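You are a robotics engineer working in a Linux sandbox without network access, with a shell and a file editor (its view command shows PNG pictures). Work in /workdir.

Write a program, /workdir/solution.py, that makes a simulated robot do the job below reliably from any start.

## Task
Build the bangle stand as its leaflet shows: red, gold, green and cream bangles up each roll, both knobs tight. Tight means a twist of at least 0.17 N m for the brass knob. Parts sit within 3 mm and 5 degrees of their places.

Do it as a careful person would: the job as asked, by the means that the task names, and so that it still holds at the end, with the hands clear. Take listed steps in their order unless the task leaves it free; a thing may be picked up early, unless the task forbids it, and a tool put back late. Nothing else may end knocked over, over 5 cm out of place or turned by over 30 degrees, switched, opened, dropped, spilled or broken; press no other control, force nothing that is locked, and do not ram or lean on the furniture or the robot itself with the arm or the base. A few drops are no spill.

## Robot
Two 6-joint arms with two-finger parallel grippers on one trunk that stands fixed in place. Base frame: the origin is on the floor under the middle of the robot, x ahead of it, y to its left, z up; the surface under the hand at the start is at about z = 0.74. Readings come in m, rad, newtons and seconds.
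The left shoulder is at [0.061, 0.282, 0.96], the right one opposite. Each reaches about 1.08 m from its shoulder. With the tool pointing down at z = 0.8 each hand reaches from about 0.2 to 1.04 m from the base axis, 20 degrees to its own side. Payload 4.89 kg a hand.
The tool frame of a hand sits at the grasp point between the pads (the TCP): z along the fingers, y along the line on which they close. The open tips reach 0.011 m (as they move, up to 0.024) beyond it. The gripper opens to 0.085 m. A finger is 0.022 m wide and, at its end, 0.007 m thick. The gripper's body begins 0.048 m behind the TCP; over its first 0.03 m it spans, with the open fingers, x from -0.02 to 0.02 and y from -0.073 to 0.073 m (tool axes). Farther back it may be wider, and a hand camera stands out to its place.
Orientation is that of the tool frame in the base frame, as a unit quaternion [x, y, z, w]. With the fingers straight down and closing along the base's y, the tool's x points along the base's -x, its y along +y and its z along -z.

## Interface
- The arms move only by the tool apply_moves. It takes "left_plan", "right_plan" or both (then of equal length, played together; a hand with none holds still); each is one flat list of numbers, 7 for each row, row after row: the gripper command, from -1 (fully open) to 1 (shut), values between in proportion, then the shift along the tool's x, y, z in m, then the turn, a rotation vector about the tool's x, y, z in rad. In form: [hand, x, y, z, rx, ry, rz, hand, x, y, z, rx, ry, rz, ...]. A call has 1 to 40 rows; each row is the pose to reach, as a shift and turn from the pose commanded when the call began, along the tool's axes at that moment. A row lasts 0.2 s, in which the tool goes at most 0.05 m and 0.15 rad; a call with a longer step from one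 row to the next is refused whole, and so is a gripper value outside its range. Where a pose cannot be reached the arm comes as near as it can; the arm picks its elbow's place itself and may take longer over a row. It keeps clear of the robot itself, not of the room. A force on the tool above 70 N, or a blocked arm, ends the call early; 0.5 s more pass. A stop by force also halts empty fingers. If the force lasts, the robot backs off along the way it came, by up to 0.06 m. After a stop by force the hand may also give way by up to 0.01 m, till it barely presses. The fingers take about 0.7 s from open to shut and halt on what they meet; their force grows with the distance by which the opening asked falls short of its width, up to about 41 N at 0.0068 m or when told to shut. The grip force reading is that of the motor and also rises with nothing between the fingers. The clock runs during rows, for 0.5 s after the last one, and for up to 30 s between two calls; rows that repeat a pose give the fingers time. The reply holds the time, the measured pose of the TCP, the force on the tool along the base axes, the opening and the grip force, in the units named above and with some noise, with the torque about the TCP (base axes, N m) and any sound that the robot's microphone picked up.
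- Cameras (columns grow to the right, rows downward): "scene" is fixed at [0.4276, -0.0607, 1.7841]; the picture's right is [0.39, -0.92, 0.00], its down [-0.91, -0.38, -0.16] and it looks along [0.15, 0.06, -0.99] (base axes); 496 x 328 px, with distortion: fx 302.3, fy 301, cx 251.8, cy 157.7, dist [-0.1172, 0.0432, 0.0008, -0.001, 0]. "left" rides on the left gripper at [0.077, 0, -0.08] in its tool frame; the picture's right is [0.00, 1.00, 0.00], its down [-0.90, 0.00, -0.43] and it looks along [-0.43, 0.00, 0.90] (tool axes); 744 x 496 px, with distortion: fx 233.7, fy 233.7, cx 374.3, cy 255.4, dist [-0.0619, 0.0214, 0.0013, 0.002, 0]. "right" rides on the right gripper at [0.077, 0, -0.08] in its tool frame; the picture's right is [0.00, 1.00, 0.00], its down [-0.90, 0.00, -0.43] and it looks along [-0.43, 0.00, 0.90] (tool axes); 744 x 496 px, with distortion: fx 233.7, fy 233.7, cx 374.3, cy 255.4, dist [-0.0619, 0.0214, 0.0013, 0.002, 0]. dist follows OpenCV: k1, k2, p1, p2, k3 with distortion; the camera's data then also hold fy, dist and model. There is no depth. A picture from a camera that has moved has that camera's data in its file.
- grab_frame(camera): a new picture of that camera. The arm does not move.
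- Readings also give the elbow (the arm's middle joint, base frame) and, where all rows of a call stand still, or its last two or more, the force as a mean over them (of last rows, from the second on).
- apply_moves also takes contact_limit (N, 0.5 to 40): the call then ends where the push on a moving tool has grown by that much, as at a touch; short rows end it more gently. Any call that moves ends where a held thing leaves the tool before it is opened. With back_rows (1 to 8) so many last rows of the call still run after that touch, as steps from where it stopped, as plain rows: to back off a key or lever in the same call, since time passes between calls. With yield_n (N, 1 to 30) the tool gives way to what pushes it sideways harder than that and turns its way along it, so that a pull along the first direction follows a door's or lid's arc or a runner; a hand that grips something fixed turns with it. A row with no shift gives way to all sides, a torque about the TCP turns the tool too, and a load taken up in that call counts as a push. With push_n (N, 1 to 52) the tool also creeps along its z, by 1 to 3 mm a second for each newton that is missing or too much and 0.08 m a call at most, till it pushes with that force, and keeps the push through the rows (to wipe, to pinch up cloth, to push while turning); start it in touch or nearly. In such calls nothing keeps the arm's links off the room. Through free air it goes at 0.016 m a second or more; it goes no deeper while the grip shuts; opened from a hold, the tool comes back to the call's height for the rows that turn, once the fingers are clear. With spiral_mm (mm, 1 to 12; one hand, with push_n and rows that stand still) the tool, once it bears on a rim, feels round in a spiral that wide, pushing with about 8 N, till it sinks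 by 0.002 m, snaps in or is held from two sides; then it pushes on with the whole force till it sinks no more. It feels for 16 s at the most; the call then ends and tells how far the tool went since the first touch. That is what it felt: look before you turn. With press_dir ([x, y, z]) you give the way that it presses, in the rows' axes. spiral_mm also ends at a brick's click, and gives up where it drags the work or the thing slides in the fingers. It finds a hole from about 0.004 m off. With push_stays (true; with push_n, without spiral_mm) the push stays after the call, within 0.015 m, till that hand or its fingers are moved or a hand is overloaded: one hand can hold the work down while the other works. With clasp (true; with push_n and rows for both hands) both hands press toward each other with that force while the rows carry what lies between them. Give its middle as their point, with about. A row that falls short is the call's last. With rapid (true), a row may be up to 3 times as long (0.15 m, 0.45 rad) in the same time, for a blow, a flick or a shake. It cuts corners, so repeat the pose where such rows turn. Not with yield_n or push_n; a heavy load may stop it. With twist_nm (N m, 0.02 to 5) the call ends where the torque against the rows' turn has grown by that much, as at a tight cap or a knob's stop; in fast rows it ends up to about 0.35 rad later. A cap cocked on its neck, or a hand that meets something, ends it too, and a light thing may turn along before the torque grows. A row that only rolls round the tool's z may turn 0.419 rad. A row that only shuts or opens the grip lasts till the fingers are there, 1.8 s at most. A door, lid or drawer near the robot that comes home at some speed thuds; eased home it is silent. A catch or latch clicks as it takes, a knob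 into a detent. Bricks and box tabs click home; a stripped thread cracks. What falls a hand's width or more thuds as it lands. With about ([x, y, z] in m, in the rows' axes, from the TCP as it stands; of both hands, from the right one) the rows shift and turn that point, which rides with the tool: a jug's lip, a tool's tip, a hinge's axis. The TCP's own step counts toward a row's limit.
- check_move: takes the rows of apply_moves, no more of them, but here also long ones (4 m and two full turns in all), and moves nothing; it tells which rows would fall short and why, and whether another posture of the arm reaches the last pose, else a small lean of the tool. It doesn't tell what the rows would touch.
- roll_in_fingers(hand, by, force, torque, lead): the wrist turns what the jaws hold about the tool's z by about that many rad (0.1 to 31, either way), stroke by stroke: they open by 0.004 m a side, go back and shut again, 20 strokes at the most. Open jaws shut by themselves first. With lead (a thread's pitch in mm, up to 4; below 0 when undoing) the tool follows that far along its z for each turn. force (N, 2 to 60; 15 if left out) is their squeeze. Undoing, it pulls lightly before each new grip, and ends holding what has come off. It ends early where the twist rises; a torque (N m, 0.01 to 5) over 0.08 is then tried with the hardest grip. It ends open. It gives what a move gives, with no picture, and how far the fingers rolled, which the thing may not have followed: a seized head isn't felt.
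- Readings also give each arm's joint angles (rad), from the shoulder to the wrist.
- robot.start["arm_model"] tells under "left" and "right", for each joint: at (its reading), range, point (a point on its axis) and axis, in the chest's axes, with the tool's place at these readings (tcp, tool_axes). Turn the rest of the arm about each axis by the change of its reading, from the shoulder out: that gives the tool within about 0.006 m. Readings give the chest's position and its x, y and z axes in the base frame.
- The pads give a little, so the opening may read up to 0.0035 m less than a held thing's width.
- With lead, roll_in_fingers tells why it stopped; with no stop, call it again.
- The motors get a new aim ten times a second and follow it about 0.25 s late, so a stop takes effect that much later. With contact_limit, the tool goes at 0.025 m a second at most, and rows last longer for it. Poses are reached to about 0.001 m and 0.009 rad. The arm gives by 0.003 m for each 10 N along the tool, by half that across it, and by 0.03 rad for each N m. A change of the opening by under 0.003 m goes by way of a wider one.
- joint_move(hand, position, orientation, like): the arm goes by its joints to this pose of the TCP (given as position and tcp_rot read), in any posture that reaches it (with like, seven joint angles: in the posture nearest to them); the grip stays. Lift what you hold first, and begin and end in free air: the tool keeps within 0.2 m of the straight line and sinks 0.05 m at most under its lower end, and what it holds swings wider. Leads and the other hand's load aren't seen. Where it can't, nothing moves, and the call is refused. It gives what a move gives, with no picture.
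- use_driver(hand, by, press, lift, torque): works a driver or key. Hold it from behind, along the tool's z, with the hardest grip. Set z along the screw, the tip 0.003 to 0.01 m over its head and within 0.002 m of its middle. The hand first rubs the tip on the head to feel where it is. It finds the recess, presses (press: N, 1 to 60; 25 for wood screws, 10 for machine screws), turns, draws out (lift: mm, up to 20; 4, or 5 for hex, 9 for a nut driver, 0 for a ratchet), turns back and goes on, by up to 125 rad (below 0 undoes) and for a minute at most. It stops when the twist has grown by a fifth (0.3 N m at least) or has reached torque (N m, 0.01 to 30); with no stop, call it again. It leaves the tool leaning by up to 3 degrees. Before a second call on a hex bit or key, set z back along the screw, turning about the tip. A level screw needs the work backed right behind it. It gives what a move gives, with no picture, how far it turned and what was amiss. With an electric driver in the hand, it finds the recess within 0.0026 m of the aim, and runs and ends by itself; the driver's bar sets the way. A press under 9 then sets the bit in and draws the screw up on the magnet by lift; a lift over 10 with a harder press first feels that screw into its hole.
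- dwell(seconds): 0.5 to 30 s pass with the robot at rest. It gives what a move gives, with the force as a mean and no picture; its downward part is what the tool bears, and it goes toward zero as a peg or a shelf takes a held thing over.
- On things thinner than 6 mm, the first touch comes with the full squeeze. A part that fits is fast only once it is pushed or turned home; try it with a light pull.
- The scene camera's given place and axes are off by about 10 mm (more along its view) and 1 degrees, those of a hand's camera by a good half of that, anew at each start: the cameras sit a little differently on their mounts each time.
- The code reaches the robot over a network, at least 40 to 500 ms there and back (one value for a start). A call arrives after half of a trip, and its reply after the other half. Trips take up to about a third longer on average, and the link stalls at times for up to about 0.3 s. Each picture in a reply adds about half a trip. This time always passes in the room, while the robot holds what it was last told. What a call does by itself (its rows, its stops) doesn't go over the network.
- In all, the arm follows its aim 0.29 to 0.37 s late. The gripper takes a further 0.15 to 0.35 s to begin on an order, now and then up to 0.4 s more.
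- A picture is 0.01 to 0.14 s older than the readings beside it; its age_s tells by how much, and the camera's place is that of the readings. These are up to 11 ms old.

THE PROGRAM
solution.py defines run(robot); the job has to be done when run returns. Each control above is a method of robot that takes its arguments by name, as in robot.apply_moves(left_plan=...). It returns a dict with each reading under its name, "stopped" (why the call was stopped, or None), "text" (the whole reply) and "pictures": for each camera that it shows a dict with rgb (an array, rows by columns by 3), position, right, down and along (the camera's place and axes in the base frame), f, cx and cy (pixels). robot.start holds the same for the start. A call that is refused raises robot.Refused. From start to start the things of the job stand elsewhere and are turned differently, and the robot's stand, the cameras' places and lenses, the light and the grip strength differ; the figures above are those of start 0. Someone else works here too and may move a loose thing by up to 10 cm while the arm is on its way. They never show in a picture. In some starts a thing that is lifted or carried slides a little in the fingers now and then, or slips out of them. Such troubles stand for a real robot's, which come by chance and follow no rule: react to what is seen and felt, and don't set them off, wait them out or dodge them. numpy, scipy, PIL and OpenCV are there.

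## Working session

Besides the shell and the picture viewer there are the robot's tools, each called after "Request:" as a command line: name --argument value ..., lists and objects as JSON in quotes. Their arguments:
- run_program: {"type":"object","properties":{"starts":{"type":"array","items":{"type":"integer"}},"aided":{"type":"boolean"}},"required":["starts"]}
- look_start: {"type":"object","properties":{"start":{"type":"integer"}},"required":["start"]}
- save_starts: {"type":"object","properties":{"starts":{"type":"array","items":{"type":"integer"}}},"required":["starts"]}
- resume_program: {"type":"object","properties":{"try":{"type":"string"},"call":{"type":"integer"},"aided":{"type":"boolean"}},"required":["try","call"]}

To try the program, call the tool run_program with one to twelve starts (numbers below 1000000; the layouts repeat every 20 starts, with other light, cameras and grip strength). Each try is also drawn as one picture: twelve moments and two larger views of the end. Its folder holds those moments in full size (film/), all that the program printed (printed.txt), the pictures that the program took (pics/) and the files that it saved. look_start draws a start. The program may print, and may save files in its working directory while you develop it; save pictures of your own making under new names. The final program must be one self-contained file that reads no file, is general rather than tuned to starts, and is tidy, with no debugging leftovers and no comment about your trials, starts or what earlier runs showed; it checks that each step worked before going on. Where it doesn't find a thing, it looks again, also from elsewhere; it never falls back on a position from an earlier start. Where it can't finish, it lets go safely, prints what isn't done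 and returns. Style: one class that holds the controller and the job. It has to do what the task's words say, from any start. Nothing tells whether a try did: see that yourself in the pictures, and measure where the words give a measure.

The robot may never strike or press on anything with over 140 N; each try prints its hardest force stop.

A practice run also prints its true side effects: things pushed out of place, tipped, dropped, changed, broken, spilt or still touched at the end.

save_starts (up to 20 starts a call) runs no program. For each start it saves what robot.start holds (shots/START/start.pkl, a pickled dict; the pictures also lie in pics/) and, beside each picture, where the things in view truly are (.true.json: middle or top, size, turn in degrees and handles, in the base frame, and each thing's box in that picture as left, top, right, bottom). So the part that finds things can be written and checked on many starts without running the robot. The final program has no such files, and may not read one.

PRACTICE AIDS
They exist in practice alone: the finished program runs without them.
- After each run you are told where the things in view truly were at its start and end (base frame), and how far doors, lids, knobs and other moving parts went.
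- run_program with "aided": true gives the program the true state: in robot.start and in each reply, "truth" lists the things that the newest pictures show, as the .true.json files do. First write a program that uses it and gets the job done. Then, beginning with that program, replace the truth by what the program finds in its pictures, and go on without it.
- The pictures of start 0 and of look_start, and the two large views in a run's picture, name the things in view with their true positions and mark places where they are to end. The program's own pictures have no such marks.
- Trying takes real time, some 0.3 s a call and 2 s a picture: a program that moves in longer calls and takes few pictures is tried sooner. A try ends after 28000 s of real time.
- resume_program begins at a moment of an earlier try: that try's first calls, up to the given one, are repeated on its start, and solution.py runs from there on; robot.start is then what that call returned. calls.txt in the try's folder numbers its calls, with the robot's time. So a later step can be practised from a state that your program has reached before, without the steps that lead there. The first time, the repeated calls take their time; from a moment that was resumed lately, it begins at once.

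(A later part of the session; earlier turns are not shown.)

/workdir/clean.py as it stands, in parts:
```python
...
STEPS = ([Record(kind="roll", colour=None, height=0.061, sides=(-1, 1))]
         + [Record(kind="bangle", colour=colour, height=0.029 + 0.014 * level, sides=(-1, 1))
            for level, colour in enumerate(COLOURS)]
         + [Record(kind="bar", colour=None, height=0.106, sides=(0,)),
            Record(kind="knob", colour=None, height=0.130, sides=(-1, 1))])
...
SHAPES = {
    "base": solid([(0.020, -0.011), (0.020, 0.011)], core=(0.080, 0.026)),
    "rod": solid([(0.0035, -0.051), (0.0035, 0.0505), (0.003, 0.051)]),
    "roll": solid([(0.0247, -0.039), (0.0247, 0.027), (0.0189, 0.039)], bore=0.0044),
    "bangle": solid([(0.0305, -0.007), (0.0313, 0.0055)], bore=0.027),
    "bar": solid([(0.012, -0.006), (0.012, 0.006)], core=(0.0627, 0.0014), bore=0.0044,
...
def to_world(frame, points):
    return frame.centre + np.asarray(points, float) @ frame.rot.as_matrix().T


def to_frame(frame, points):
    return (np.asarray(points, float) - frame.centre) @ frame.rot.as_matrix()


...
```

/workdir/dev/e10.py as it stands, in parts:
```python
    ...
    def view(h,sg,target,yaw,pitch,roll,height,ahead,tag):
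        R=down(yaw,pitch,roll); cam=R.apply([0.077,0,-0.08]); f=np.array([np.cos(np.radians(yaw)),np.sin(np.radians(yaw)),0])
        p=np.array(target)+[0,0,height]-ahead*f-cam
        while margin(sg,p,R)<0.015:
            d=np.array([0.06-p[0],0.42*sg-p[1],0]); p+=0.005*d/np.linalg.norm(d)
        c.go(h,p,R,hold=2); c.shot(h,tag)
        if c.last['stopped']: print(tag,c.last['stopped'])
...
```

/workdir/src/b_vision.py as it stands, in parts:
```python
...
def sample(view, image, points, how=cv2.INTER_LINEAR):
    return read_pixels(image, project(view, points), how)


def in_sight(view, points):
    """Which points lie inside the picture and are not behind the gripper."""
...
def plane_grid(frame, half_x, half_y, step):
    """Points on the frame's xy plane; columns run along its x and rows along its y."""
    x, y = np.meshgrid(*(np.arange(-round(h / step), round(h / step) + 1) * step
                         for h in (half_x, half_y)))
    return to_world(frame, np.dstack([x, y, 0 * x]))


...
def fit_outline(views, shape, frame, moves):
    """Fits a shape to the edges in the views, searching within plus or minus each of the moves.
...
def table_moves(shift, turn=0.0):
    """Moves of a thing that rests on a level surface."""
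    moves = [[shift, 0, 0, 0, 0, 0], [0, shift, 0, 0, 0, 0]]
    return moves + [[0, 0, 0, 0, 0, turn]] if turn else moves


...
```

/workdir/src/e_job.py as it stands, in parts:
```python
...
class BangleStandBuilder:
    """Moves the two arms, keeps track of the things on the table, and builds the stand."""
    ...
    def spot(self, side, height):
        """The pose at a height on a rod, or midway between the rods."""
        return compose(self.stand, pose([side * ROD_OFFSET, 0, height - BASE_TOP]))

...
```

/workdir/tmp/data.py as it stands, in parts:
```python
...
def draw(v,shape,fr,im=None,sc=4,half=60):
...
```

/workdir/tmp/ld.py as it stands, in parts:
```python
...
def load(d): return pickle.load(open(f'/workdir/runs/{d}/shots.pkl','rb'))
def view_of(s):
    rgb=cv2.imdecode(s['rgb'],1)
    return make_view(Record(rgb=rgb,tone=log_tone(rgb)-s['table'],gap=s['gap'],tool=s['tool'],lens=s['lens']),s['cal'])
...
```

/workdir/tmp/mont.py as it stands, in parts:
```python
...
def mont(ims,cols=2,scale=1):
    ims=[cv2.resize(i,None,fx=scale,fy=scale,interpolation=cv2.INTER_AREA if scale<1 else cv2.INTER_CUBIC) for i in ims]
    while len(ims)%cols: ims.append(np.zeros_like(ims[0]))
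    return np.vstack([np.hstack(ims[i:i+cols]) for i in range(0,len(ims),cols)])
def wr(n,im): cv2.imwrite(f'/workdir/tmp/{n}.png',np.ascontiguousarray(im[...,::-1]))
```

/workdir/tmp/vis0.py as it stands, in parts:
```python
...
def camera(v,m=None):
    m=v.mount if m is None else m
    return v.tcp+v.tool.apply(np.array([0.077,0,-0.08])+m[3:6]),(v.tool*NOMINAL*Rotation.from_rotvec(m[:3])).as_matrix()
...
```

```bash
cd /workdir; cat src/b_vision.py
```

```text
# ---------------------------------------------------------------------------------------- cameras

def make_view(shot, calibration):
    """Places a picture.  The calibration holds corrections to mount, lens and table height."""
    tool = pose(shot.tool.centre - calibration[9] * UP, shot.tool.rot)
    lens = shot.lens + np.r_[calibration[[6, 6, 7, 8]], np.zeros(4)]
    camera = compose(tool, pose(CAMERA_PLACE + calibration[:3],
                                CAMERA_TURN * Rotation.from_rotvec(calibration[3:6])))
    return Record(rgb=shot.rgb, tone=shot.tone, gap=shot.gap, tool=tool, camera=camera, lens=lens,
                  edges=None, bare=None)


def pinhole(view, points):
    local = to_frame(view.camera, points)
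    return local[..., :2] / np.maximum(local[..., 2:], 1e-3)


def project(view, points):
    fx, fy, cx, cy, k1, k2, p1, p2 = view.lens
    a, b = np.moveaxis(np.clip(pinhole(view, points), -3, 3), -1, 0)
    r2 = a * a + b * b
    gain = 1 + k1 * r2 + k2 * r2 * r2
    return np.stack([fx * (a * gain + 2 * p1 * a * b + p2 * (r2 + 2 * a * a)) + cx,
                     fy * (b * gain + p1 * (r2 + 2 * b * b) + 2 * p2 * a * b) + cy], -1)


def read_pixels(image, pixels, how=cv2.INTER_LINEAR):
    where = np.float32(pixels if pixels.ndim == 3 else pixels[None])
    values = cv2.remap(image, where, None, how, borderMode=cv2.BORDER_REPLICATE)
    return values if pixels.ndim == 3 else values[0]


def sample(view, image, points, how=cv2.INTER_LINEAR):
    return read_pixels(image, project(view, points), how)


def in_sight(view, points):
    """Which points lie inside the picture and are not behind the gripper."""
    pixels = project(view, points)
    rows, columns = view.rgb.shape[:2]
    clear = ((pixels > 3) & (pixels < [columns - 4, rows - 4])).all(-1)
    eye = to_frame(view.tool, view.camera.centre)
    low = clear & (pixels[..., 1] > 0.5 * rows)
    rays = to_frame(view.tool, points[low]) - eye + 1e-9
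    half, tip = view.gap / 2, finger_reach(view.gap)
    boxes = [((-0.02, -0.05, -0.15), (0.02, 0.05, -0.05)),
             ((-0.038, -0.04, -0.15), (0.038, 0.04, -0.07))]
    for side in (-1, 1):
        boxes += [((-0.012, side * (half + 0.001), -0.02), (0.012, side * (half + 0.009), tip)),
                  ((-0.019, side * (half + 0.006), -0.06), (0.019, side * (half + 0.03), -0.02))]
    blocked = np.zeros(len(rays), bool)
    for corners in boxes:
        hits = (np.array(corners)[:, None] - eye) / rays
        blocked |= hits.min(0).max(-1) < np.minimum(hits.max(0).min(-1), 1)
    clear[low] = ~blocked
    return clear


def finger_reach(gap):
    """How far the finger tips stand beyond the tool's grasp point."""
    return 0.024 - 0.013 * (gap / FULL_GAP) ** 2.5


def plane_grid(frame, half_x, half_y, step):
    """Points on the frame's xy plane; columns run along its x and rows along its y."""
    x, y = np.meshgrid(*(np.arange(-round(h / step), round(h / step) + 1) * step
                         for h in (half_x, half_y)))
    return to_world(frame, np.dstack([x, y, 0 * x]))


def log_tone(rgb):
    """Per pixel: redness and blueness against green, and brightness, all as logarithms."""
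    log = np.log(cv2.GaussianBlur(np.float32(rgb), (0, 0), 0.7) + 6)
    return np.dstack([log[..., 0] - log[..., 1], log[..., 2] - log[..., 1], log.mean(2)])


def table_tone(tone, guess=None):
    """The most common tone in the upper part of a picture, which is that of the table."""
    tones = tone[:280:3, ::3].reshape(-1, 3)
    middle = np.median(tones, axis=0) if guess is None else guess
    for radius in (0.15, 0.1, 0.07):
        near = np.hypot(*(tones - middle)[:, :2].T) < radius
        if near.mean() > 0.05:
            middle = np.median(tones[near], axis=0)
    return middle


def evidence(tone, kind):
    """From 0 to 1: how much a tone, taken relative to the table's, looks like a kind of thing."""
    red, blue = tone[..., 0], tone[..., 1]
    if kind == "roll":
        return ramp(blue, 0.3, 0.5) * ramp(red, 0.0, 0.1)
    if kind in ("knob", "rod"):
        return ramp(-blue, 0.2, 0.5) * ramp(red, -0.3, -0.15)
    if kind == "bar":
        return ramp(red + 0.6 * blue, 0.06, 0.18) * ramp(-blue, -0.55, -0.4)
    if kind == "base":
        return ramp(blue, 0.1, 0.2) * ramp(-red, 0.0, 0.08)
    warm_shade = ramp(-tone[..., 2], 0.3, 1.1)
    red = red - np.clip(red, 0, 0.12 * warm_shade)
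    blue = blue - np.clip(blue, -0.28 * warm_shade, 0)
    return ramp(np.hypot(1.3 * red, blue), 0.07, 0.17)


# ------------------------------------------------------------------------------- fitting outlines

def edge_maps(view):
    """Colour gradients relative to the local brightness, and their strength in 8 directions."""
    if view.edges is None:
        image = cv2.GaussianBlur(np.float32(view.rgb), (0, 0), 0.8)
        level = cv2.GaussianBlur(image, (0, 0), 5) + 10
        mix = np.float32([[1 / 3, 1 / 3, 1 / 3], [1, -1, 0], [0, -1, 1]])
        gx, gy = (cv2.transform(cv2.Sobel(image, -1, *order, scale=1 / 8) / level, mix)
                  for order in ((1, 0), (0, 1)))
        xx, xy, yy = ((a * b).sum(2) for a, b in ((gx, gx), (gx, gy), (gy, gy)))
        angles = np.arange(8, dtype=np.float32)[:, None, None] * np.float32(np.pi / 8)
        cos, sin = np.cos(angles), np.sin(angles)
        strength = np.sqrt(np.maximum(xx * cos * cos + 2 * xy * cos * sin + yy * sin * sin, 0))
        strength = np.maximum(strength - 0.7 * np.roll(strength, 4, axis=0), 0)
        view.edges = Record(gx=gx, gy=gy, response=np.uint8(255 * strength / (strength + 0.05)))
    return view.edges


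def outline(view, shape, frame):
    """Visible edge points of a shape in its own frame: normals in the picture, weights and flags.

    The flags mark the silhouette, whose normals point outward.  A thin ring is best told by its rim.
    """
    eye = to_frame(frame, view.camera.centre)
    cloud = np.vstack(shape.rings)
    hull = cv2.convexHull(np.float32(pinhole(view, to_world(frame, cloud))), returnPoints=False)
    loops = [("silhouette", cloud[hull.ravel()])]
    near = np.sign(eye[2]) * shape.rim
    if abs(eye[2]) > shape.half + 0.005:
        loops.append(("face", shape.rings[-1 if near > 0 else 0]))
        for x in shape.holes:
            ring = shape.bore * shape.circle + [x, 0]
            loops.append(("hole", np.c_[ring, np.full(len(ring), near)]))
            if shape.thin:
                loops.append(("foot", np.c_[ring, np.full(len(ring), -0.7 * near)]))
    border = np.float32(project(view, to_world(frame, loops[0][1])))
    spacing = max(2.0, cv2.arcLength(border, True) / 110)
    found = []
    for name, loop in loops:
        loop = np.vstack([loop, loop[:1]])
        steps = np.linalg.norm(np.diff(project(view, to_world(frame, loop)), axis=0), axis=1)
        length = np.r_[0, np.cumsum(steps)]
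        marks = np.arange(0, length[-1], 2.0 if name == "hole" and not shape.thin else spacing)
        points, ahead, behind = (
            np.stack([np.interp((marks + shift) % length[-1], length, c) for c in loop.T], -1)
            for shift in (0, 1, -1))
        along = project(view, to_world(frame, ahead)) - project(view, to_world(frame, behind))
        normals = along[:, ::-1] * [1, -1] / (np.linalg.norm(along, axis=1, keepdims=True) + 1e-9)
        keep = in_sight(view, to_world(frame, points))
        if name == "face" and not shape.thin:
            keep &= [cv2.pointPolygonTest(border, tuple(p), True) > 2
                     for p in project(view, to_world(frame, points))]
        if name == "foot":
            mouth = points + (eye - points) * 1.7 * near / (eye[2] + 0.7 * near)
            keep &= np.hypot(*mouth[:, :2].T) < shape.bore - 0.001
        weight = 1.0 if name in ("hole", "face" if shape.thin else "silhouette") else 0.3
        found.append((points[keep], normals[keep], np.full(keep.sum(), weight),
                      np.full(keep.sum(), name == "silhouette")))
    return [np.concatenate(column) for column in zip(*found)]


def outline_motion(view, shape, frame, moves):
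    """The outline's pixels, normals and weights, and how the pixels shift with each move."""
    points, normals, weights, _ = outline(view, shape, frame)
    pixels = project(view, to_world(frame, points))
    shifts = [(project(view, to_world(nudged(frame, 0.01 * move), points)) - pixels) / 0.01
              for move in moves]
    return pixels, normals, weights, np.stack(shifts, -1)


def edge_offsets(view, pixels, normals):
    """Distance along each normal to the nearest clear edge, and that edge's weight."""
    edges, steps = edge_maps(view), np.arange(-3, 3.1, 0.5)
    line = pixels[:, None] + steps[:, None] * normals[:, None]
    across = sum(read_pixels(g, line, cv2.INTER_CUBIC) * normals[:, None, axis, None]
                 for axis, g in enumerate((edges.gx, edges.gy)))
    strength = np.linalg.norm(across, axis=2)
    before, middle, after = strength[:, :-2], strength[:, 1:-1], strength[:, 2:]
    peaks = np.where((middle > before) & (middle >= after), ramp(middle, 0.012, 0.06), 0)
    best = np.arange(len(pixels)), np.argmax(peaks * np.exp(-steps[1:-1] ** 2 / 4), axis=1)
    bend = np.minimum(before - 2 * middle + after, -1e-9)[best]
    fine = np.clip(0.25 * (before - after)[best] / bend, -0.5, 0.5)
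    return steps[1:-1][best[1]] + fine, peaks[best]


def fit_outline(views, shape, frame, moves):
    """Fits a shape to the edges in the views, searching within plus or minus each of the moves.

    Returns its pose and the share of the outline that lies on edges.
    """
    moves = np.array(moves, float)
    seen = [(view, *outline_motion(view, shape, frame, moves)) for view in views]
    seen = [item for item in seen if len(item[1]) >= 10]
    if not seen:
        return frame, 0.0
    travel = np.max([np.linalg.norm(shifts, axis=1).max(0) for *_, shifts in seen], axis=0)
    counts = np.minimum(np.ceil(travel / 1.2), 13).astype(int)
    trials = np.stack(np.meshgrid(*(np.linspace(-1, 1, 2 * n + 1) for n in counts)), -1)
    trials = np.float32(trials.reshape(-1, len(moves)))
    merit = -0.03 * (trials ** 2).sum(1)
    for view, pixels, normals, weights, shifts in seen:
        response = edge_maps(view).response
        direction = np.round(np.arctan2(normals[:, 1], normals[:, 0]) * 8 / np.pi).astype(int) % 8
        x, y = (np.clip(np.float32(pixels[:, axis] + 0.5) + trials @ np.float32(shifts[:, axis].T),
                        0, response.shape[2 - axis] - 1).astype(np.int32) for axis in (0, 1))
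        merit = merit + response[direction, y, x] @ weights / (255 * weights.sum() * len(seen))
    frame = nudged(frame, trials[np.argmax(merit)] @ moves)
    support = 0.0
    for tolerance in (2.0, 1.5, 1.0, 1.0):
        rows = []
        for view, *_ in seen:
            pixels, normals, weights, shifts = outline_motion(view, shape, frame, moves)
            if len(pixels):
                rows.append((np.einsum("na,nak->nk", normals, shifts), weights,
                             *edge_offsets(view, pixels, normals)))
        if not rows:
            return frame, 0.0
        slopes, weights, offsets, clarity = (np.concatenate(column) for column in zip(*rows))
        step = np.zeros(len(moves))
        for _ in range(4):
            trust = weights * clarity / (1 + ((offsets - slopes @ step) / tolerance) ** 2) ** 2
            step = np.linalg.solve(slopes.T @ (slopes * trust[:, None]) + np.eye(len(moves)),
                                   slopes.T @ (offsets * trust))
        frame = nudged(frame, step @ moves)
        support = np.average(clarity * (np.abs(offsets - slopes @ step) < 1.2), weights=weights)
    return frame, support


def table_moves(shift, turn=0.0):
    """Moves of a thing that rests on a level surface."""
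    moves = [[shift, 0, 0, 0, 0, 0], [0, shift, 0, 0, 0, 0]]
    return moves + [[0, 0, 0, 0, 0, turn]] if turn else moves


# ------------------------------------------------------------------------------- the granite base

def speckles(view, points, step):
    grey = cv2.cvtColor(np.float32(sample(view, view.rgb, points, cv2.INTER_CUBIC)),
                        cv2.COLOR_RGB2GRAY)
    return cv2.GaussianBlur(grey, (0, 0), 0.0007 / step) - cv2.GaussianBlur(grey, (0, 0), 0.004 / step)


def best_match(image, template, mask=None):
    """Correlation of the best match and its offset from the image's middle, in pixels."""
    scores = cv2.matchTemplate(image, template, cv2.TM_CCOEFF_NORMED, mask=mask)
    scores[~(np.abs(scores) <= 1)] = 0
    _, best, _, (x, y) = cv2.minMaxLoc(scores)
    if not (0 < x < scores.shape[1] - 1 and 0 < y < scores.shape[0] - 1):
        return 0.0, np.zeros(3)
    fine = [0.5 * (a - c) / min(a - 2 * b + c, -1e-9)
            for a, b, c in (scores[y, x - 1:x + 2], scores[y - 1:y + 2, x])]
    return best, np.array([x - scores.shape[1] // 2 + fine[0], y - scores.shape[0] // 2 + fine[1], 0])


def match_granite(view, template, frame, shift, turns, mask=None):
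    """Finds the pose of the granite's top face from a template of its speckles."""
    step = 0.001
    half_y, half_x = np.array(template.shape) // 2 * step + shift
    best = 0.0, frame
    for turn in turns:
        trial = pose(frame.centre, about_z(turn) * frame.rot)
        image = speckles(view, plane_grid(trial, half_x, half_y, step), step)
        score, offset = best_match(image, template, mask)
        if score > best[0]:
            best = score, pose(to_world(trial, offset * step), trial.rot)
    return best


def footprint_filter(shape, yaw, step, margin):
    """Kernel that takes the mean over a shape's footprint less that over a band round it."""
    size = shape.radius + shape.core.max() + margin + 0.012
    local = plane_grid(pose([0, 0, 0], about_z(-yaw)), size, size, step)[..., :2]
    distance = np.linalg.norm(np.maximum(np.abs(local) - shape.core, 0), axis=-1) - shape.radius
    inside, outside = distance < 0, (distance > margin) & (distance < margin + 0.01)
    if shape.thin:
        inside, outside = inside & (distance > -0.004), outside | (distance < -0.015)
    return np.float32(inside / inside.sum() - outside / outside.sum())


def find_base(view):
    """The likeliest pose of the granite's top face in a view, with a score up to 1."""
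    step = 0.002
    points = plane_grid(pose([*view.camera.centre[:2], BASE_TOP]), 0.4, 0.5, step)
    tone = sample(view, view.tone, points)
    grain = cv2.blur(np.abs(tone[..., 2] - cv2.blur(tone[..., 2], (5, 5))), (5, 5))
    granite = np.float32(evidence(tone, "base") * ramp(grain, 0.02, 0.07) * in_sight(view, points))
    found = []
    for yaw in np.radians(np.arange(0, 180, 4)):
        scores = cv2.filter2D(granite, -1, footprint_filter(SHAPES["base"], yaw, step, 0.008))
        _, score, _, (x, y) = cv2.minMaxLoc(scores)
        found.append((score, pose(points[y, x], about_z(yaw))))
    return max(found, key=lambda item: item[0])


def granite_marks(views, reference, top, shift, turns):
    """Follows a grid of small granite patches from the reference view through all views."""
    step, half, slack = 0.0005, 20, 10
    marks = np.array([[30 * i, 28 * j, 0] for i in range(-5, 6) for j in range(-2, 3)])
    whole = speckles(reference, plane_grid(top, 0.08, 0.032, 0.001), 0.001)
    sharp = speckles(reference, plane_grid(top, 0.1, 0.05, step), step)
    corners = marks[:, :2] + np.array(sharp.shape[::-1]) // 2

    def window(image, x, y, size):
        return image[y - size:y + size + 1, x - size:x + size + 1]

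    sightings = []
    for view in views:
        score, there = match_granite(view, whole, top, shift, turns)
        image = speckles(view, plane_grid(there, 0.1, 0.05, step), step)
        scores, offsets = zip(*(best_match(window(image, x, y, half + slack),
                                           window(sharp, x, y, half)) for x, y in corners))
        good = np.flatnonzero((np.array(scores) > 0.7) & (score > 0.25))
        sightings.append((good, project(view, to_world(there, (marks + offsets) * step))[good]))
    return to_world(top, marks * step), sightings


def calibrate(shots):
    """Fits the calibration to pictures of the base; the first of them shows it well.

    Returns the calibration and the pose of the granite's top face, or None.
    """
    calibration = np.zeros(10)
    doubt = np.array([0.02] * 3 + [0.03] * 3 + [1, 1, 1, 0.02])
    for shift, turns in ((0.05, np.radians(np.arange(-8, 9, 2))), (0.015, [0]), (0.005, [0])):
        views = [make_view(shot, calibration) for shot in shots]
        _, top = find_base(views[0])
        marks, sightings = granite_marks(views, views[0], top, shift, turns)
        if sum(len(good) >= 15 for good, _ in sightings) < 6:
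            return None

        def residuals(values):
            points = marks + np.c_[values[10:].reshape(-1, 2), np.zeros(len(marks))]
            misses = [(project(make_view(shot, values[:10]), points[good]) - pixels).ravel()
                      for shot, (good, pixels) in zip(shots, sightings)]
            return np.concatenate(misses + [0.3 * values[:10] / doubt, values[10:]])

        result = least_squares(residuals, np.r_[calibration, np.zeros(2 * len(marks))],
                               loss="soft_l1", f_scale=0.3, x_scale="jac", max_nfev=25)
        calibration = result.x[:10]
    return (calibration, top) if np.median(np.abs(result.fun)) < 0.25 else None


def measure_stand(views, top):
    """Refines the pose of the granite's top face, so that the rods stand on its x axis."""
    slab, _ = fit_outline(views, SHAPES["base"], pose(top.centre - BASE_TOP / 2 * UP, top.rot),
                          table_moves(0.006, 0.06))
    rods = []
    for side in (-1, 1):
        middle = to_world(slab, [side * ROD_OFFSET, 0, ROD_TOP / 2])
        rod, support = fit_outline(views, SHAPES["rod"], pose(middle), table_moves(0.002))
        if support < 0.4:
            return None
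        rods.append(rod.centre[:2])
    span = rods[1] - rods[0]
    if abs(np.hypot(*span) - 2 * ROD_OFFSET) > 0.002:
        return None
    return pose([*np.mean(rods, axis=0), BASE_TOP], about_z(np.arctan2(span[1], span[0])))


def granite_template(views, top):
    points = plane_grid(top, 0.096, 0.042, 0.001)
    return np.float32(np.median([speckles(view, points, 0.001) for view in views], axis=0))


def bare_granite(view, top, covers):
    """Which points of the granite's template a view shows past the things that stand on it."""
    free = np.ones(view.rgb.shape[:2], np.uint8)
    for kind, frame in covers:
        corners = to_world(compose(top, frame), np.vstack(SHAPES[kind].rings))
        cv2.fillConvexPoly(free, cv2.convexHull(np.int32(project(view, corners))), 0)
    points = plane_grid(top, 0.096, 0.042, 0.001)
    return cv2.erode(sample(view, free, points) * in_sight(view, points), np.ones((5, 5)))


def track_granite(view, template, top, covers, shift, turn):
    """The granite's top face, sought within a shift and turn of a pose; None if it isn't there."""
    for reach, turns in ((shift, np.arange(-turn, turn + 0.001, 0.025)),
                         (0.003, np.linspace(-0.015, 0.015, 13))):
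        mask = bare_granite(view, top, covers)
        if mask.mean() < 0.04:
            return None
        score, top = match_granite(view, template, top, reach, turns, mask)
    return top if score > 0.55 else None
```

```bash
cd /workdir; cat dev/debug.py; cat build.sh; cat tmp/ld.py; cat tmp/ed.py; cat tmp/summ.py; cat tmp/t13.py; ls runs | tail -30
```

```text
# ======================= development wrapper (not part of the final program) =======================
import pickle as _pickle, time as _time, traceback as _tb, functools as _ft
_LOG = open('dbg.txt', 'w'); _SHOTS = []; _DEPTH = [0]; _CALLS = [0]; _TRUTH = [None]
def _fmt(x):
    if isinstance(x, Record):
        if hasattr(x, 'aim'): return x.name
        if hasattr(x, 'centre'):
            z = x.rot.apply([0, 0, 1.0])
            a = tool_angles(x.rot) if z[2] < 0 else x.rot.as_euler('ZYX')
            return 'P(%s|%s)' % (' '.join('%.1f' % v for v in x.centre * 1e3), ' '.join('%.1f' % v for v in np.degrees(a)))
        if hasattr(x, 'rgb'): return 'view'
        return '{' + ' '.join(f'{k}={_fmt(v)}' for k, v in vars(x).items() if k != 'sides') + '}'
    if isinstance(x, (float, np.floating)): return '%.4g' % x
    if isinstance(x, np.ndarray): return str(np.round(x, 3).tolist()) if x.size < 12 else 'array'
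    if isinstance(x, (list, tuple)): return '[' + ', '.join(_fmt(v) for v in x[:14]) + ']'
    return str(x)[:150]
def _log(*a):
    _LOG.write('  ' * _DEPTH[0] + ' '.join(str(v) for v in a) + '\n'); _LOG.flush()
def _trace(name, fn, skip):
    @_ft.wraps(fn)
    def inner(*a, **k):
        _log('>', name, *[_fmt(v) for v in a[skip:]]); _DEPTH[0] += 1
        try: r = fn(*a, **k)
        finally: _DEPTH[0] -= 1
        _log('<', name, '=', _fmt(r))
        if name in ('check_load', 'pick') and (r or name == 'check_load'):
            arm = r if name == 'pick' else a[1]
            if arm.load: _log('  hold', np.round(arm.load.hold.centre * 1e3, 1), np.round(np.degrees((arm.load.hold.rot * pointing_down()).as_rotvec()), 1))
        if name == 'follow_stand': _log('  stand', _fmt(a[0].stand))
        return r
    return inner
def _quiet(name, fn):
    def inner(*a, **k):
        r = fn(*a, **k)
        if _DEPTH[0] and _NOW[0]: _log('.', name, _fmt(r))
        return r
    return inner
_NOW = [True]
def _mute(fn):
    def inner(*a, **k):
        old = _NOW[0]; _NOW[0] = False
        try: return fn(*a, **k)
        finally: _NOW[0] = old
    return inner
find_parts = _mute(find_parts); calibrate = _mute(calibrate); measure_stand = _mute(measure_stand)
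fit_outline = _quiet('fit', fit_outline)
_mg = match_granite; _SC = [0]
def match_granite(*a, **k):
    r = _mg(*a, **k); _SC[0] = r[0]; return r
_tg = track_granite
def track_granite(*a):
    r = _tg(*a); _log('. granite %.2f' % _SC[0], _fmt(r)); return r
_B = BangleStandBuilder
for _n in _TRACED:
    if hasattr(_B, _n) and not isinstance(vars(_B)[_n], staticmethod): setattr(_B, _n, _trace(_n, getattr(_B, _n), 1))
class _Robot:
    def __init__(s, r): s.r = r; s.start = r.start; s.Refused = r.Refused; s.b = None
    def __getattr__(s, n):
        def call(**k):
            _CALLS[0] += 1
            r = getattr(s.r, n)(**k)
            if r.get('truth'): _TRUTH[0] = r['truth']
            if n == 'grab_frame':
                _log(f'#{_CALLS[0]} picture {len(_SHOTS)}')
                return r
            h = 'left' if 'left_plan' in k else 'right' if 'right_plan' in k else s.h
            s.h = h
            rows = len(k.get(h + '_plan', [])) // 7
            extra = {a: b for a, b in k.items() if not a.endswith('_plan') and a != 'press_dir'}
            txt = [l for l in r['text'].split('\n') if not l.startswith(('left_', 'right_', 'chest', 'clock', 'left joints', 'right joints', 'stopped in row', 'truth'))]
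            _log(f"#{_CALLS[0]} t={r['clock']} {n[:5]} {h[0]} n={rows} {extra or ''} p={np.round((np.array(r[h+'_position']) - [0, 0, .74]) * 1e3, 1).tolist()} F={r[h+'_ft_force']} T={r[h+'_ft_torque']} gap={r[h+'_finger_gap']} {r[h+'_gripper_force']}", r['stopped'] or '', txt or '')
            return r
        return call
_ph = _B.photograph
def _photograph(self, arm):
    _TRUTH[0] = None
    shot = _ph(self, arm)
    import inspect
    tag = '/'.join(f.function for f in inspect.stack()[1:7] if f.function not in ('inner', 'look', '<genexpr>'))
    _SHOTS.append(dict(hand=arm.name, tag=tag, call=_CALLS[0], truth=_TRUTH[0], cal=arm.calibration, stand=self.stand, gap=shot.gap, tool=shot.tool, lens=shot.lens, table=log_tone(shot.rgb[:8, :8])[2, 2] - shot.tone[2, 2], load=arm.load and Record(**vars(arm.load)), rgb=cv2.imencode('.png', shot.rgb)[1]))
    e = self.measured(arm); d = (e.centre - arm.aim.centre) * 1e3
    if np.abs(d).max() > 2: _log('!! off aim', d.round(1))
    if _TRUTH[0] and arm.load:
        c = compose(pose(e.centre), pose(e.rot.apply(arm.load.hold.centre))).centre
        t = min(_TRUTH[0], key=lambda t: np.linalg.norm(np.array(t['centre']) - [0, 0, .74] - c))
        _log('  TRUE hold', t['name'], np.round(to_frame(e, np.array(t['centre']) - [0, 0, .74]) * 1e3, 1), 'tilt', t['tilt'], 'yaw', t['yaw'])
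    return shot
_B.photograph = _photograph
def _state(b): return {k: v for k, v in vars(b).items() if k not in ('robot', 'reading')}
_fn = _B.fit_next
def _fit_next(self):
    _pickle.dump(_state(self), open(f'state_{_CALLS[0]:04d}.pkl', 'wb'))
    return _fn(self)
_B.fit_next = _fit_next
def run(robot):
    b = _B(_Robot(robot)); t0 = _time.process_time()
    if _RESUME:
        vars(b).update(_pickle.load(open(_RESUME, 'rb'))); b.explore = lambda: None
    try: b.build()
    except Exception:
        _log(_tb.format_exc()); print(_tb.format_exc()[-600:])
    _pickle.dump(_SHOTS, open('shots.pkl', 'wb')); _pickle.dump(_state(b), open('state_end.pkl', 'wb'))
    print('cpu', round(_time.process_time() - t0), 'clock', b.reading['clock'], 'left', len(b.to_do))
#!/bin/bash
# build.sh            -> clean solution.py ; build.sh dev [state.pkl] -> with the logging wrapper
cd /workdir
python3 - "$@" <<'P'
import sys,glob
parts=[open(f).read().strip('\n') for f in sorted(glob.glob('src/[a-e]_*.py'))]
s='\n\n\n'.join(parts)+'\n'
open('clean.py','w').write(s)
if len(sys.argv)>1:
    s+="\n_RESUME=%r\n_TRACED='explore get_to_know fit_next search plan_grasp pick look_closely check_load follow_stand place seat set_down is_fitted tighten take_stock'.split()\n"%(sys.argv[2] if len(sys.argv)>2 else None)
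    s+=open('dev/debug.py').read()
open('solution.py','w').write(s)
P
python3 -c "import ast;ast.parse(open('/workdir/solution.py').read())" && wc -l solution.py
import sys,pickle,glob; sys.path.insert(0,'/workdir/tmp')
from mont import *
exec(open('/workdir/clean.py').read())
exec('def draw'+open('/workdir/tmp/data.py').read().split('def draw')[1])
np.set_printoptions(suppress=True,linewidth=200)
def load(d): return pickle.load(open(f'/workdir/runs/{d}/shots.pkl','rb'))
def view_of(s):
    rgb=cv2.imdecode(s['rgb'],1)
    return make_view(Record(rgb=rgb,tone=log_tone(rgb)-s['table'],gap=s['gap'],tool=s['tool'],lens=s['lens']),s['cal'])
def true_near(s,p,name):
    ts=[t for t in s['truth'] or [] if t['name']==name]
    if not ts: return None
    t=min(ts,key=lambda t:np.linalg.norm(np.array(t['centre'])-[0,0,.74]-p))
    return pose(np.array(t['centre'])-[0,0,.74],about_z(np.radians(t['yaw'])))
NAME=dict(roll='flocked roll',bangle='bangle',bar='carrying bar',knob='brass knob')
class Ed:
    def __init__(s,f): s.f='/workdir/src/'+f; s.s=open(s.f).read()
    def rep(s,a,b,n=1):
        assert s.s.count(a)>=1 and (n==0 or s.s.count(a)==n),(s.s.count(a),a); s.s=s.s.replace(a,b); return s
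    def method(s,name,new):
        import re
        m=re.search(r'^( *)(@staticmethod\n *)?def '+name+r'\(',s.s,re.M); ind=m.group(1)
        body=s.s.index('\n',m.end())
        e=re.compile(r'\n+(?= {0,%d}[^ \n])'%len(ind)).search(s.s,body)
        end=e.start() if e else len(s.s)
        s.s=s.s[:m.start()]+new.strip('\n')+s.s[end:]; return s
    def save(s): open(s.f,'w').write(s.s)
import sys,re,glob,numpy as np
for pat in sys.argv[1:]:
  for d in sorted(glob.glob(f'/workdir/runs/{pat}*')):
    try: L=open(d+'/dbg.txt').read().split('\n')
    except Exception: continue
    print('==',d.split('/')[-1]); call=0; kind=''; ev=[]; last=None; ntight=0
    for i,l in enumerate(L):
        s=l.strip()
        m=re.match(r'#(\d+)',s)
        if m: call=int(m.group(1))
        if s.startswith('> pick'): kind=re.findall(r'kind=(\w+) colour=(\w+)',s)[0]; kind=kind[0] if kind[1]=='None' else kind[1]
        if s.startswith('hold'):
            h=np.array([float(x) for x in re.findall(r'-?\d+\.?\d*',s)])
            if 'pick' in L[i-1]: h0=h
            elif np.abs(h-last).max()>0.01: ev.append(f'#{call} {kind} hold change {(h-last).round(1).tolist()}')
            last=h
        if s.startswith('TRUE hold') and 'check_load' in L[i+1] and last is not None:
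            t=np.array([float(x) for x in re.findall(r'-?\d+\.?\d*',s)])
            if np.abs(t[:3]-last[:3]).max()>1.6 or t[3]>1: ev.append(f'#{call} {kind} TRUE-hold {(t[:3]-last[:3]).round(1).tolist()} tilt {t[3]}')
        if 'spiral_mm' in s: ev.append(f'#{call} {kind} spiral '+s[s.find("first touch"):][:50])
        if s.startswith('!! off') and max(abs(float(x)) for x in re.findall(r'-?\d+\.?\d*',s))>2.5: ev.append(f'#{call} {s}')
        if re.match(r'< \w+ = (False|None)$',s) and not re.match(r'< (search|explore|fit_next)',s): ev.append(f'#{call} {kind} {s}')
        if s.startswith('#') and ('stopped' in s) and 'as much as was asked' not in s and 'torque grew' not in s: ev.append(f'#{call} {kind} '+s[s.find('stopped'):][:150])
        if 'out of reach' in s: ev.append(f'#{call} out of reach')
        if s.startswith('#') and re.search(r"\['",s) and 'spiral' not in s: ev.append(f'#{call} {kind} '+s[s.find("['"):][:120])
        if 'Traceback' in s: ev.append('TRACEBACK')
    for e in ev[:int(__import__('os').environ.get('N',25))]: print('  ',e)
from ld import *
import re
for d in sys.argv[1:]:
    S=load(d); print(d)
    prev={}
    for i,s in enumerate(S):
        if not s['tag'].startswith(('is_fitted','tighten')) or not s['truth']: continue
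        T=s['truth']; base=[t for t in T if t['name']=='granite base'][0]
        rolls=[np.array(t['centre']) for t in T if t['name']=='flocked roll' and t['centre'][2]>0.79]
        b=pose(base['centre'],about_z(np.radians(base['yaw'])))
        out=[]
        for t in T:
            if t['name'] in('bangle','flocked roll') and t['centre'][2]>(0.76 if t['name']=='bangle' else 0.79):
                l=to_frame(b,t['centre']); side=np.sign(l[0]); e=(np.array(t['centre'])-to_world(b,[side*0.052,0,0]))[:2]*1e3
                out.append((side,t['name'][0]+'%d'%round((t['centre'][2]-.74)*1e3),e))
        print(i,s['call'],s['hand'][0],' '.join('%s%s(%.0f,%.0f)'%('+' if a>0 else '-',n,*e) for a,n,e in sorted(out,key=lambda o:(o[0],o[1]))))
012_start20
012_start21
012_start22
012_start23
012_start24
012_start25
012_start26
012_start27
012_start28
012_start29
013_start0
013_start8
014_start0
015_start0
016_start0
017_start0
018_start0
019_start0
020_start0
021_start0
021_start1
021_start2
021_start8
022_start3
022_start4
022_start5
022_start6
022_start7
022_start9
023_start3
```

```bash
cd /workdir; ls runs/022_start3 | head -40; ls runs/023_start3 | head; cat tmp/t17.py; cat tmp/mont.py; sed -n '/def draw/,$p' tmp/data.py
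```

```text
calls.txt
dbg.txt
film
film.png
pics
printed.txt
shots.pkl
solution.py
state_0039.pkl
state_0061.pkl
state_0083.pkl
state_0102.pkl
state_0122.pkl
state_0142.pkl
state_0163.pkl
state_0184.pkl
state_0206.pkl
state_0225.pkl
state_0245.pkl
state_0266.pkl
state_0346.pkl
state_end.pkl
calls.txt
film
film.png
printed.txt
solution.py
from ld import *
res={}
for d in sys.argv[1:]:
    S=load(d); end=pickle.load(open(f'/workdir/runs/{d}/state_end.pkl','rb'))
    I=[i for i,s in enumerate(S) if s['tag'].startswith('is_fitted')]
    for i,step in zip(I,end['fitted']):
        s=S[i]; v=view_of(s); b=BangleStandBuilder.__new__(BangleStandBuilder); b.stand=s['stand']
        k=[x.height for x in STEPS].index(step.height)
        for tag,st in (('there',step),('next',STEPS[k+1] if k<6 else None)):
            if st is None: continue
            place=b.spot(step.side if st.kind!='bar' else 0,st.height)
            if tag=='next' and st.kind=='knob': place=b.spot(1,st.height)
            fr,sup=fit_outline([v],SHAPES[st.kind],place,table_moves(0.003))
            col=bangle_colours(v,fr)[COLOURS.index(st.colour)] if st.colour else 0
            res.setdefault((st.colour or st.kind,tag),[]).append((sup,apart(fr,place)*1e3,col))
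for k,r in sorted(res.items()):
    r=np.array(r); print(k,len(r),'sup %.2f..%.2f off %.1f..%.1f col %.2f..%.2f'%tuple(np.c_[r.min(0),r.max(0)].ravel()))
import sys,pickle,cv2,numpy as np
def mont(ims,cols=2,scale=1):
    ims=[cv2.resize(i,None,fx=scale,fy=scale,interpolation=cv2.INTER_AREA if scale<1 else cv2.INTER_CUBIC) for i in ims]
    while len(ims)%cols: ims.append(np.zeros_like(ims[0]))
    return np.vstack([np.hstack(ims[i:i+cols]) for i in range(0,len(ims),cols)])
def wr(n,im): cv2.imwrite(f'/workdir/tmp/{n}.png',np.ascontiguousarray(im[...,::-1]))
def draw(v,shape,fr,im=None,sc=4,half=60):
    c=project(v,fr.centre); x0,y0=(c-half).astype(int)
    if im is None:
        im=cv2.warpAffine(v.rgb,np.float32([[sc,0,(0.5-x0)*sc-0.5],[0,sc,(0.5-y0)*sc-0.5]]),(2*half*sc,2*half*sc),flags=cv2.INTER_CUBIC)
        im=(255*(im/255.)**0.75).astype(np.uint8)
    P,n,w,s=outline(v,shape,fr)
    for p in project(v,to_world(fr,P)): cv2.circle(im,tuple(np.round((p-[x0,y0]+0.5)*sc-0.5).astype(int)),1,(0,255,255),-1)
    return im
```

View /workdir/start0/pics/000_scene.png

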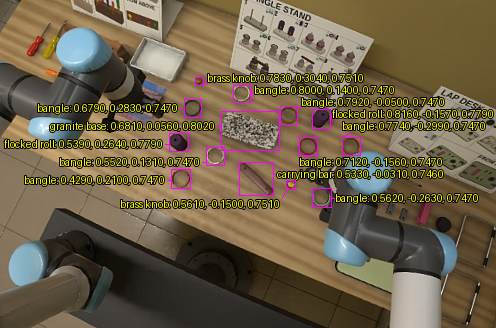

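```bash
cd /workdir; cat > tmp/t18.py <<'E'
from ld import *
res={}; ims=[]
for d in sys.argv[1:]:
    S=load(d); end=pickle.load(open(f'/workdir/runs/{d}/state_end.pkl','rb'))
    I=[i for i,s in enumerate(S) if s['tag'].startswith('is_fitted')]
    for i,step in zip(I,end['fitted']):
        s=S[i]; v=view_of(s); b=BangleStandBuilder.__new__(BangleStandBuilder); b.stand=s['stand']
        k=[x.height for x in STEPS].index(step.height)
        for tag,st in (('there',step),('next',STEPS[k+1] if k<6 else None)):
            if st is None or st.kind!='bangle': continue
            fr=b.spot(step.side,st.height); sh=SHAPES['bangle']
            eye=to_frame(fr,v.camera.centre)
            near=sh.circle[sh.circle@eye[:2]>0.6*np.hypot(*eye[:2])]
            P=to_world(fr,np.vstack([np.c_[0.031*near,np.full(len(near),z)] for z in (0.004,0.002,0)]))
            P=P[in_sight(v,P)]
            t=sample(v,v.tone,P)
            res.setdefault((st.colour,tag),[]).append((len(P),*np.median(t,0)))
            if tag=='there' and d==sys.argv[1]: ims.append(draw(v,sh,fr,sc=3,half=60))
for k,r in sorted(res.items()):
    r=np.array(r); print(k,len(r),'n %d..%d red %.2f..%.2f blue %.2f..%.2f bright %.2f..%.2f'%tuple(np.c_[r.min(0),r.max(0)].ravel()))
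wr('a',mont(ims,4))
E
cd tmp; python3 t18.py 022_start3 022_start4 022_start5 022_start6 022_start7 022_start9 021_start0 021_start1 021_start2 021_start8
```

```text
('cream', 'next') 20 n 42..45 red -1.04..-0.41 blue -0.24..-0.11 bright -1.38..-0.75
('cream', 'there') 20 n 42..45 red -0.09..0.00 blue -0.05..0.19 bright -0.54..0.34
('gold', 'next') 20 n 42..45 red 0.55..1.14 blue 0.24..0.43 bright -1.19..-0.65
('gold', 'there') 20 n 42..45 red 0.09..0.39 blue -0.47..0.08 bright -0.59..-0.25
('green', 'next') 20 n 42..45 red 0.04..0.15 blue -0.56..-0.43 bright -1.20..-0.24
('green', 'there') 20 n 42..45 red -0.46..0.01 blue -0.30..-0.03 bright -0.76..-0.26
('red', 'next') 20 n 42..45 red -0.16..-0.11 blue 0.25..0.30 bright -0.30..0.18
('red', 'there') 20 n 42..45 red 0.02..0.64 blue 0.19..0.25 bright -0.73..-0.21
```

View /workdir/tmp/a.png

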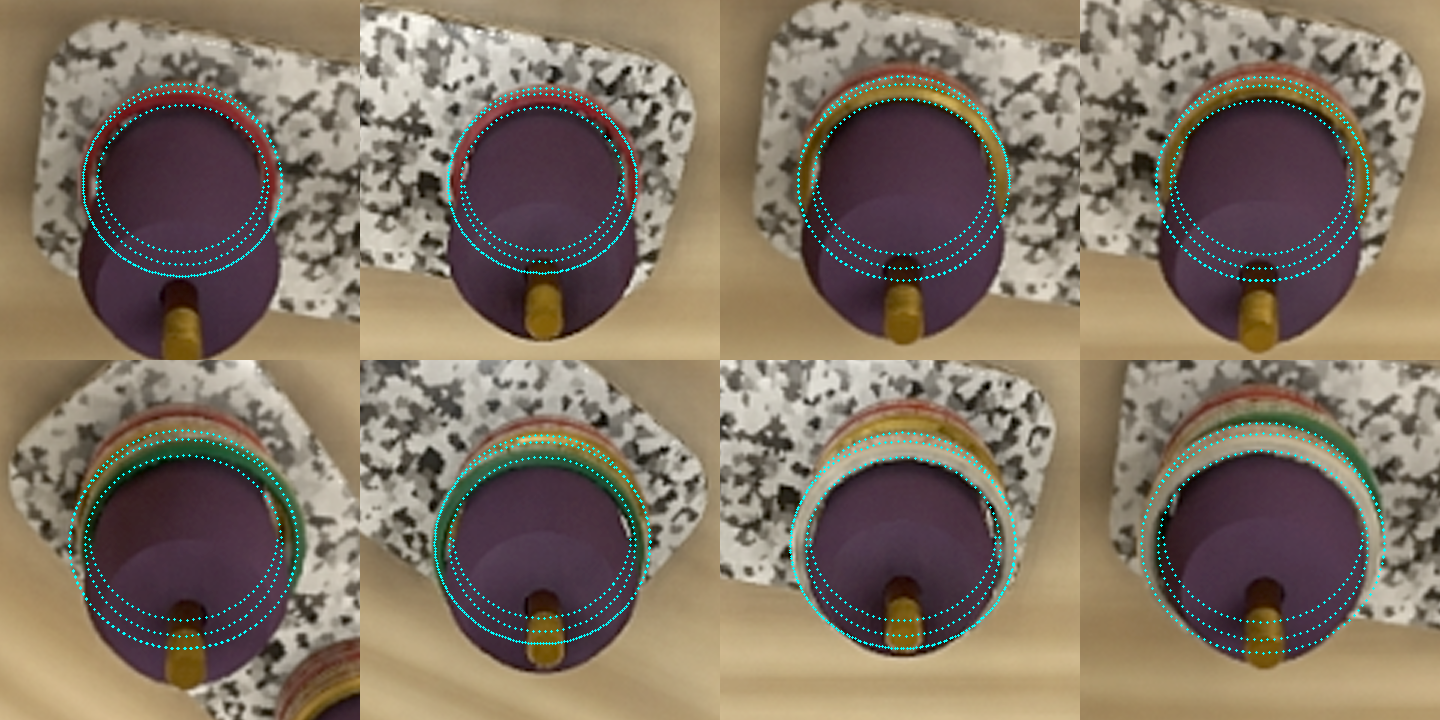

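```bash
cd /workdir; cat > tmp/t18.py <<'E'
from ld import *
def rim_colours(view, frame):
    shape = SHAPES["bangle"]
    eye = to_frame(frame, view.camera.centre)
    near = shape.circle[shape.circle @ eye[:2] > 0.2 * np.hypot(*eye[:2])]
    rim = np.c_[0.029 * near, np.full(len(near), shape.rim)] @ frame.rot.as_matrix().T
    middles = plane_grid(frame, 0.002, 0.002, 0.001).reshape(-1, 1, 3)
    red, blue, bright = np.moveaxis(sample(view, view.tone, middles + rim), -1, 0)
    looks = [(red > 0.3) & (red > blue + 0.1), (blue < -0.25) & (red > -0.15), red < -0.25,
             (np.abs(red) < 0.15) & (np.abs(blue) < 0.2) & (bright > -0.6)]
    return np.mean(looks, axis=2).max(1)
res={}; ims=[]
for d in sys.argv[1:]:
    S=load(d); end=pickle.load(open(f'/workdir/runs/{d}/state_end.pkl','rb'))
    I=[i for i,s in enumerate(S) if s['tag'].startswith('is_fitted')]
    for i,step in zip(I,end['fitted']):
        s=S[i]; v=view_of(s); b=BangleStandBuilder.__new__(BangleStandBuilder); b.stand=s['stand']
        k=[x.height for x in STEPS].index(step.height)
        for tag,st in (('there',step),('next',STEPS[k+1] if k<6 else None)):
            if st is None or st.kind!='bangle': continue
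            fr=b.spot(step.side,st.height)
            res.setdefault((st.colour,tag),[]).append(rim_colours(v,fr))
for k,r in sorted(res.items()):
    r=np.array(r); print(k,len(r),'red %.2f..%.2f gold %.2f..%.2f green %.2f..%.2f cream %.2f..%.2f'%tuple(np.c_[r.min(0),r.max(0)].ravel()))
E
cd tmp; python3 t18.py 022_start3 022_start4 022_start5 022_start6 022_start7 022_start9 021_start0 021_start1 021_start2 021_start8
```

```text
('cream', 'next') 20 red 0.00..0.00 gold 0.00..0.20 green 0.90..1.00 cream 0.00..0.15
('cream', 'there') 20 red 0.00..0.00 gold 0.00..0.00 green 0.00..0.19 cream 0.45..1.00
('gold', 'next') 20 red 0.86..1.00 gold 0.00..0.00 green 0.00..0.00 cream 0.00..0.00
('gold', 'there') 20 red 0.00..0.43 gold 1.00..1.00 green 0.00..0.00 cream 0.24..0.62
('green', 'next') 20 red 0.00..0.19 gold 0.62..1.00 green 0.00..0.00 cream 0.10..0.24
('green', 'there') 20 red 0.00..0.00 gold 0.00..0.52 green 1.00..1.00 cream 0.00..0.55
('red', 'next') 20 red 0.00..0.00 gold 0.00..0.00 green 0.00..0.00 cream 0.00..0.10
('red', 'there') 20 red 0.95..1.00 gold 0.00..0.00 green 0.00..0.00 cream 0.00..0.14
```

```bash
cd /workdir/tmp; sed -i 's/(np.abs(red) < 0.15) & (np.abs(blue) < 0.2) & (bright > -0.6)/(np.abs(red) < 0.2) \& (np.abs(blue-0.05) < 0.27) \& (bright > -0.8)/' t18.py; python3 t18.py 022_start3 022_start4 022_start5 022_start6 022_start7 022_start9 021_start0 021_start1 021_start2 021_start8; cat >> t18.py <<'E'
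for d in sys.argv[1:]:
    S=load(d); end=pickle.load(open(f'/workdir/runs/{d}/state_end.pkl','rb'))
    I=[i for i,s in enumerate(S) if s['tag'].startswith('is_fitted')]
    for i,step in zip(I,end['fitted']):
        if step.colour!='cream': continue
        s=S[i]; v=view_of(s); b=BangleStandBuilder.__new__(BangleStandBuilder); b.stand=s['stand']
        frame=b.spot(step.side,step.height); shape=SHAPES['bangle']
        frame,_=fit_outline([v],shape,frame,table_moves(0.003))
        eye = to_frame(frame, v.camera.centre)
        near = shape.circle[shape.circle @ eye[:2] > 0.2 * np.hypot(*eye[:2])]
        t=sample(v,v.tone,to_world(frame,np.c_[0.029 * near, np.full(len(near), shape.rim)]))
        print(d,np.percentile(t,[10,50,90],axis=0).T.round(2).tolist())
E
python3 t18.py 022_start3 022_start4 022_start5 022_start6 022_start7 022_start9 021_start0 021_start1 021_start2 021_start8 | tail -20
```

```text
('cream', 'next') 20 red 0.00..0.00 gold 0.00..0.20 green 0.90..1.00 cream 0.14..0.30
('cream', 'there') 20 red 0.00..0.00 gold 0.00..0.00 green 0.00..0.19 cream 1.00..1.00
('gold', 'next') 20 red 0.86..1.00 gold 0.00..0.00 green 0.00..0.00 cream 0.10..0.29
('gold', 'there') 20 red 0.00..0.43 gold 1.00..1.00 green 0.00..0.00 cream 0.29..0.90
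('green', 'next') 20 red 0.00..0.19 gold 0.62..1.00 green 0.00..0.00 cream 0.14..0.33
('green', 'there') 20 red 0.00..0.00 gold 0.00..0.52 green 1.00..1.00 cream 0.14..0.81
('red', 'next') 20 red 0.00..0.00 gold 0.00..0.00 green 0.00..0.00 cream 0.95..1.00
('red', 'there') 20 red 0.95..1.00 gold 0.00..0.00 green 0.00..0.00 cream 0.05..0.67
022_start3 [[-0.1, -0.09, -0.08], [0.14, 0.16, 0.18], [-0.12, -0.03, 0.03]]
022_start3 [[-0.11, -0.11, -0.08], [0.16, 0.2, 0.22], [-0.12, 0.15, 0.23]]
022_start4 [[-0.11, 0.08, 0.23], [0.17, 0.26, 0.53], [-1.77, -1.48, -0.35]]
022_start4 [[-0.13, -0.12, -0.12], [0.2, 0.21, 0.23], [0.05, 0.29, 0.36]]
022_start5 [[-0.09, -0.08, -0.08], [0.13, 0.15, 0.18], [-0.19, -0.09, -0.04]]
022_start5 [[-0.11, -0.1, -0.1], [0.19, 0.19, 0.2], [-0.02, 0.23, 0.29]]
022_start6 [[-0.11, -0.09, -0.08], [0.16, 0.16, 0.18], [-0.23, 0.01, 0.1]]
022_start6 [[-0.11, -0.1, -0.09], [0.17, 0.17, 0.18], [-0.03, 0.05, 0.1]]
022_start7 [[-0.1, -0.09, -0.09], [0.16, 0.16, 0.18], [-0.18, -0.08, 0.0]]
022_start7 [[-0.12, -0.12, -0.11], [0.2, 0.21, 0.21], [0.07, 0.22, 0.29]]
022_start9 [[-0.1, -0.09, -0.08], [0.14, 0.17, 0.2], [-0.17, 0.0, 0.04]]
022_start9 [[-0.13, 0.03, 0.12], [0.19, 0.25, 0.57], [-1.51, -0.85, 0.11]]
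021_start0 [[-0.09, -0.09, -0.08], [0.15, 0.16, 0.17], [-0.25, -0.02, 0.02]]
021_start0 [[-0.11, -0.1, -0.1], [0.16, 0.17, 0.18], [-0.32, -0.02, 0.08]]
021_start1 [[-0.09, -0.08, -0.07], [0.13, 0.15, 0.17], [-0.29, -0.24, -0.18]]
021_start1 [[-0.12, -0.12, -0.11], [0.2, 0.2, 0.21], [-0.19, 0.21, 0.32]]
021_start2 [[-0.11, -0.1, -0.09], [0.14, 0.18, 0.2], [-0.48, -0.05, 0.02]]
021_start2 [[-0.11, -0.09, 0.17], [0.18, 0.24, 0.49], [-1.71, -0.99, 0.19]]
021_start8 [[-0.1, -0.1, -0.09], [0.16, 0.18, 0.19], [-0.07, 0.05, 0.08]]
021_start8 [[-0.11, -0.1, -0.09], [0.16, 0.19, 0.19], [-0.17, 0.21, 0.26]]
```

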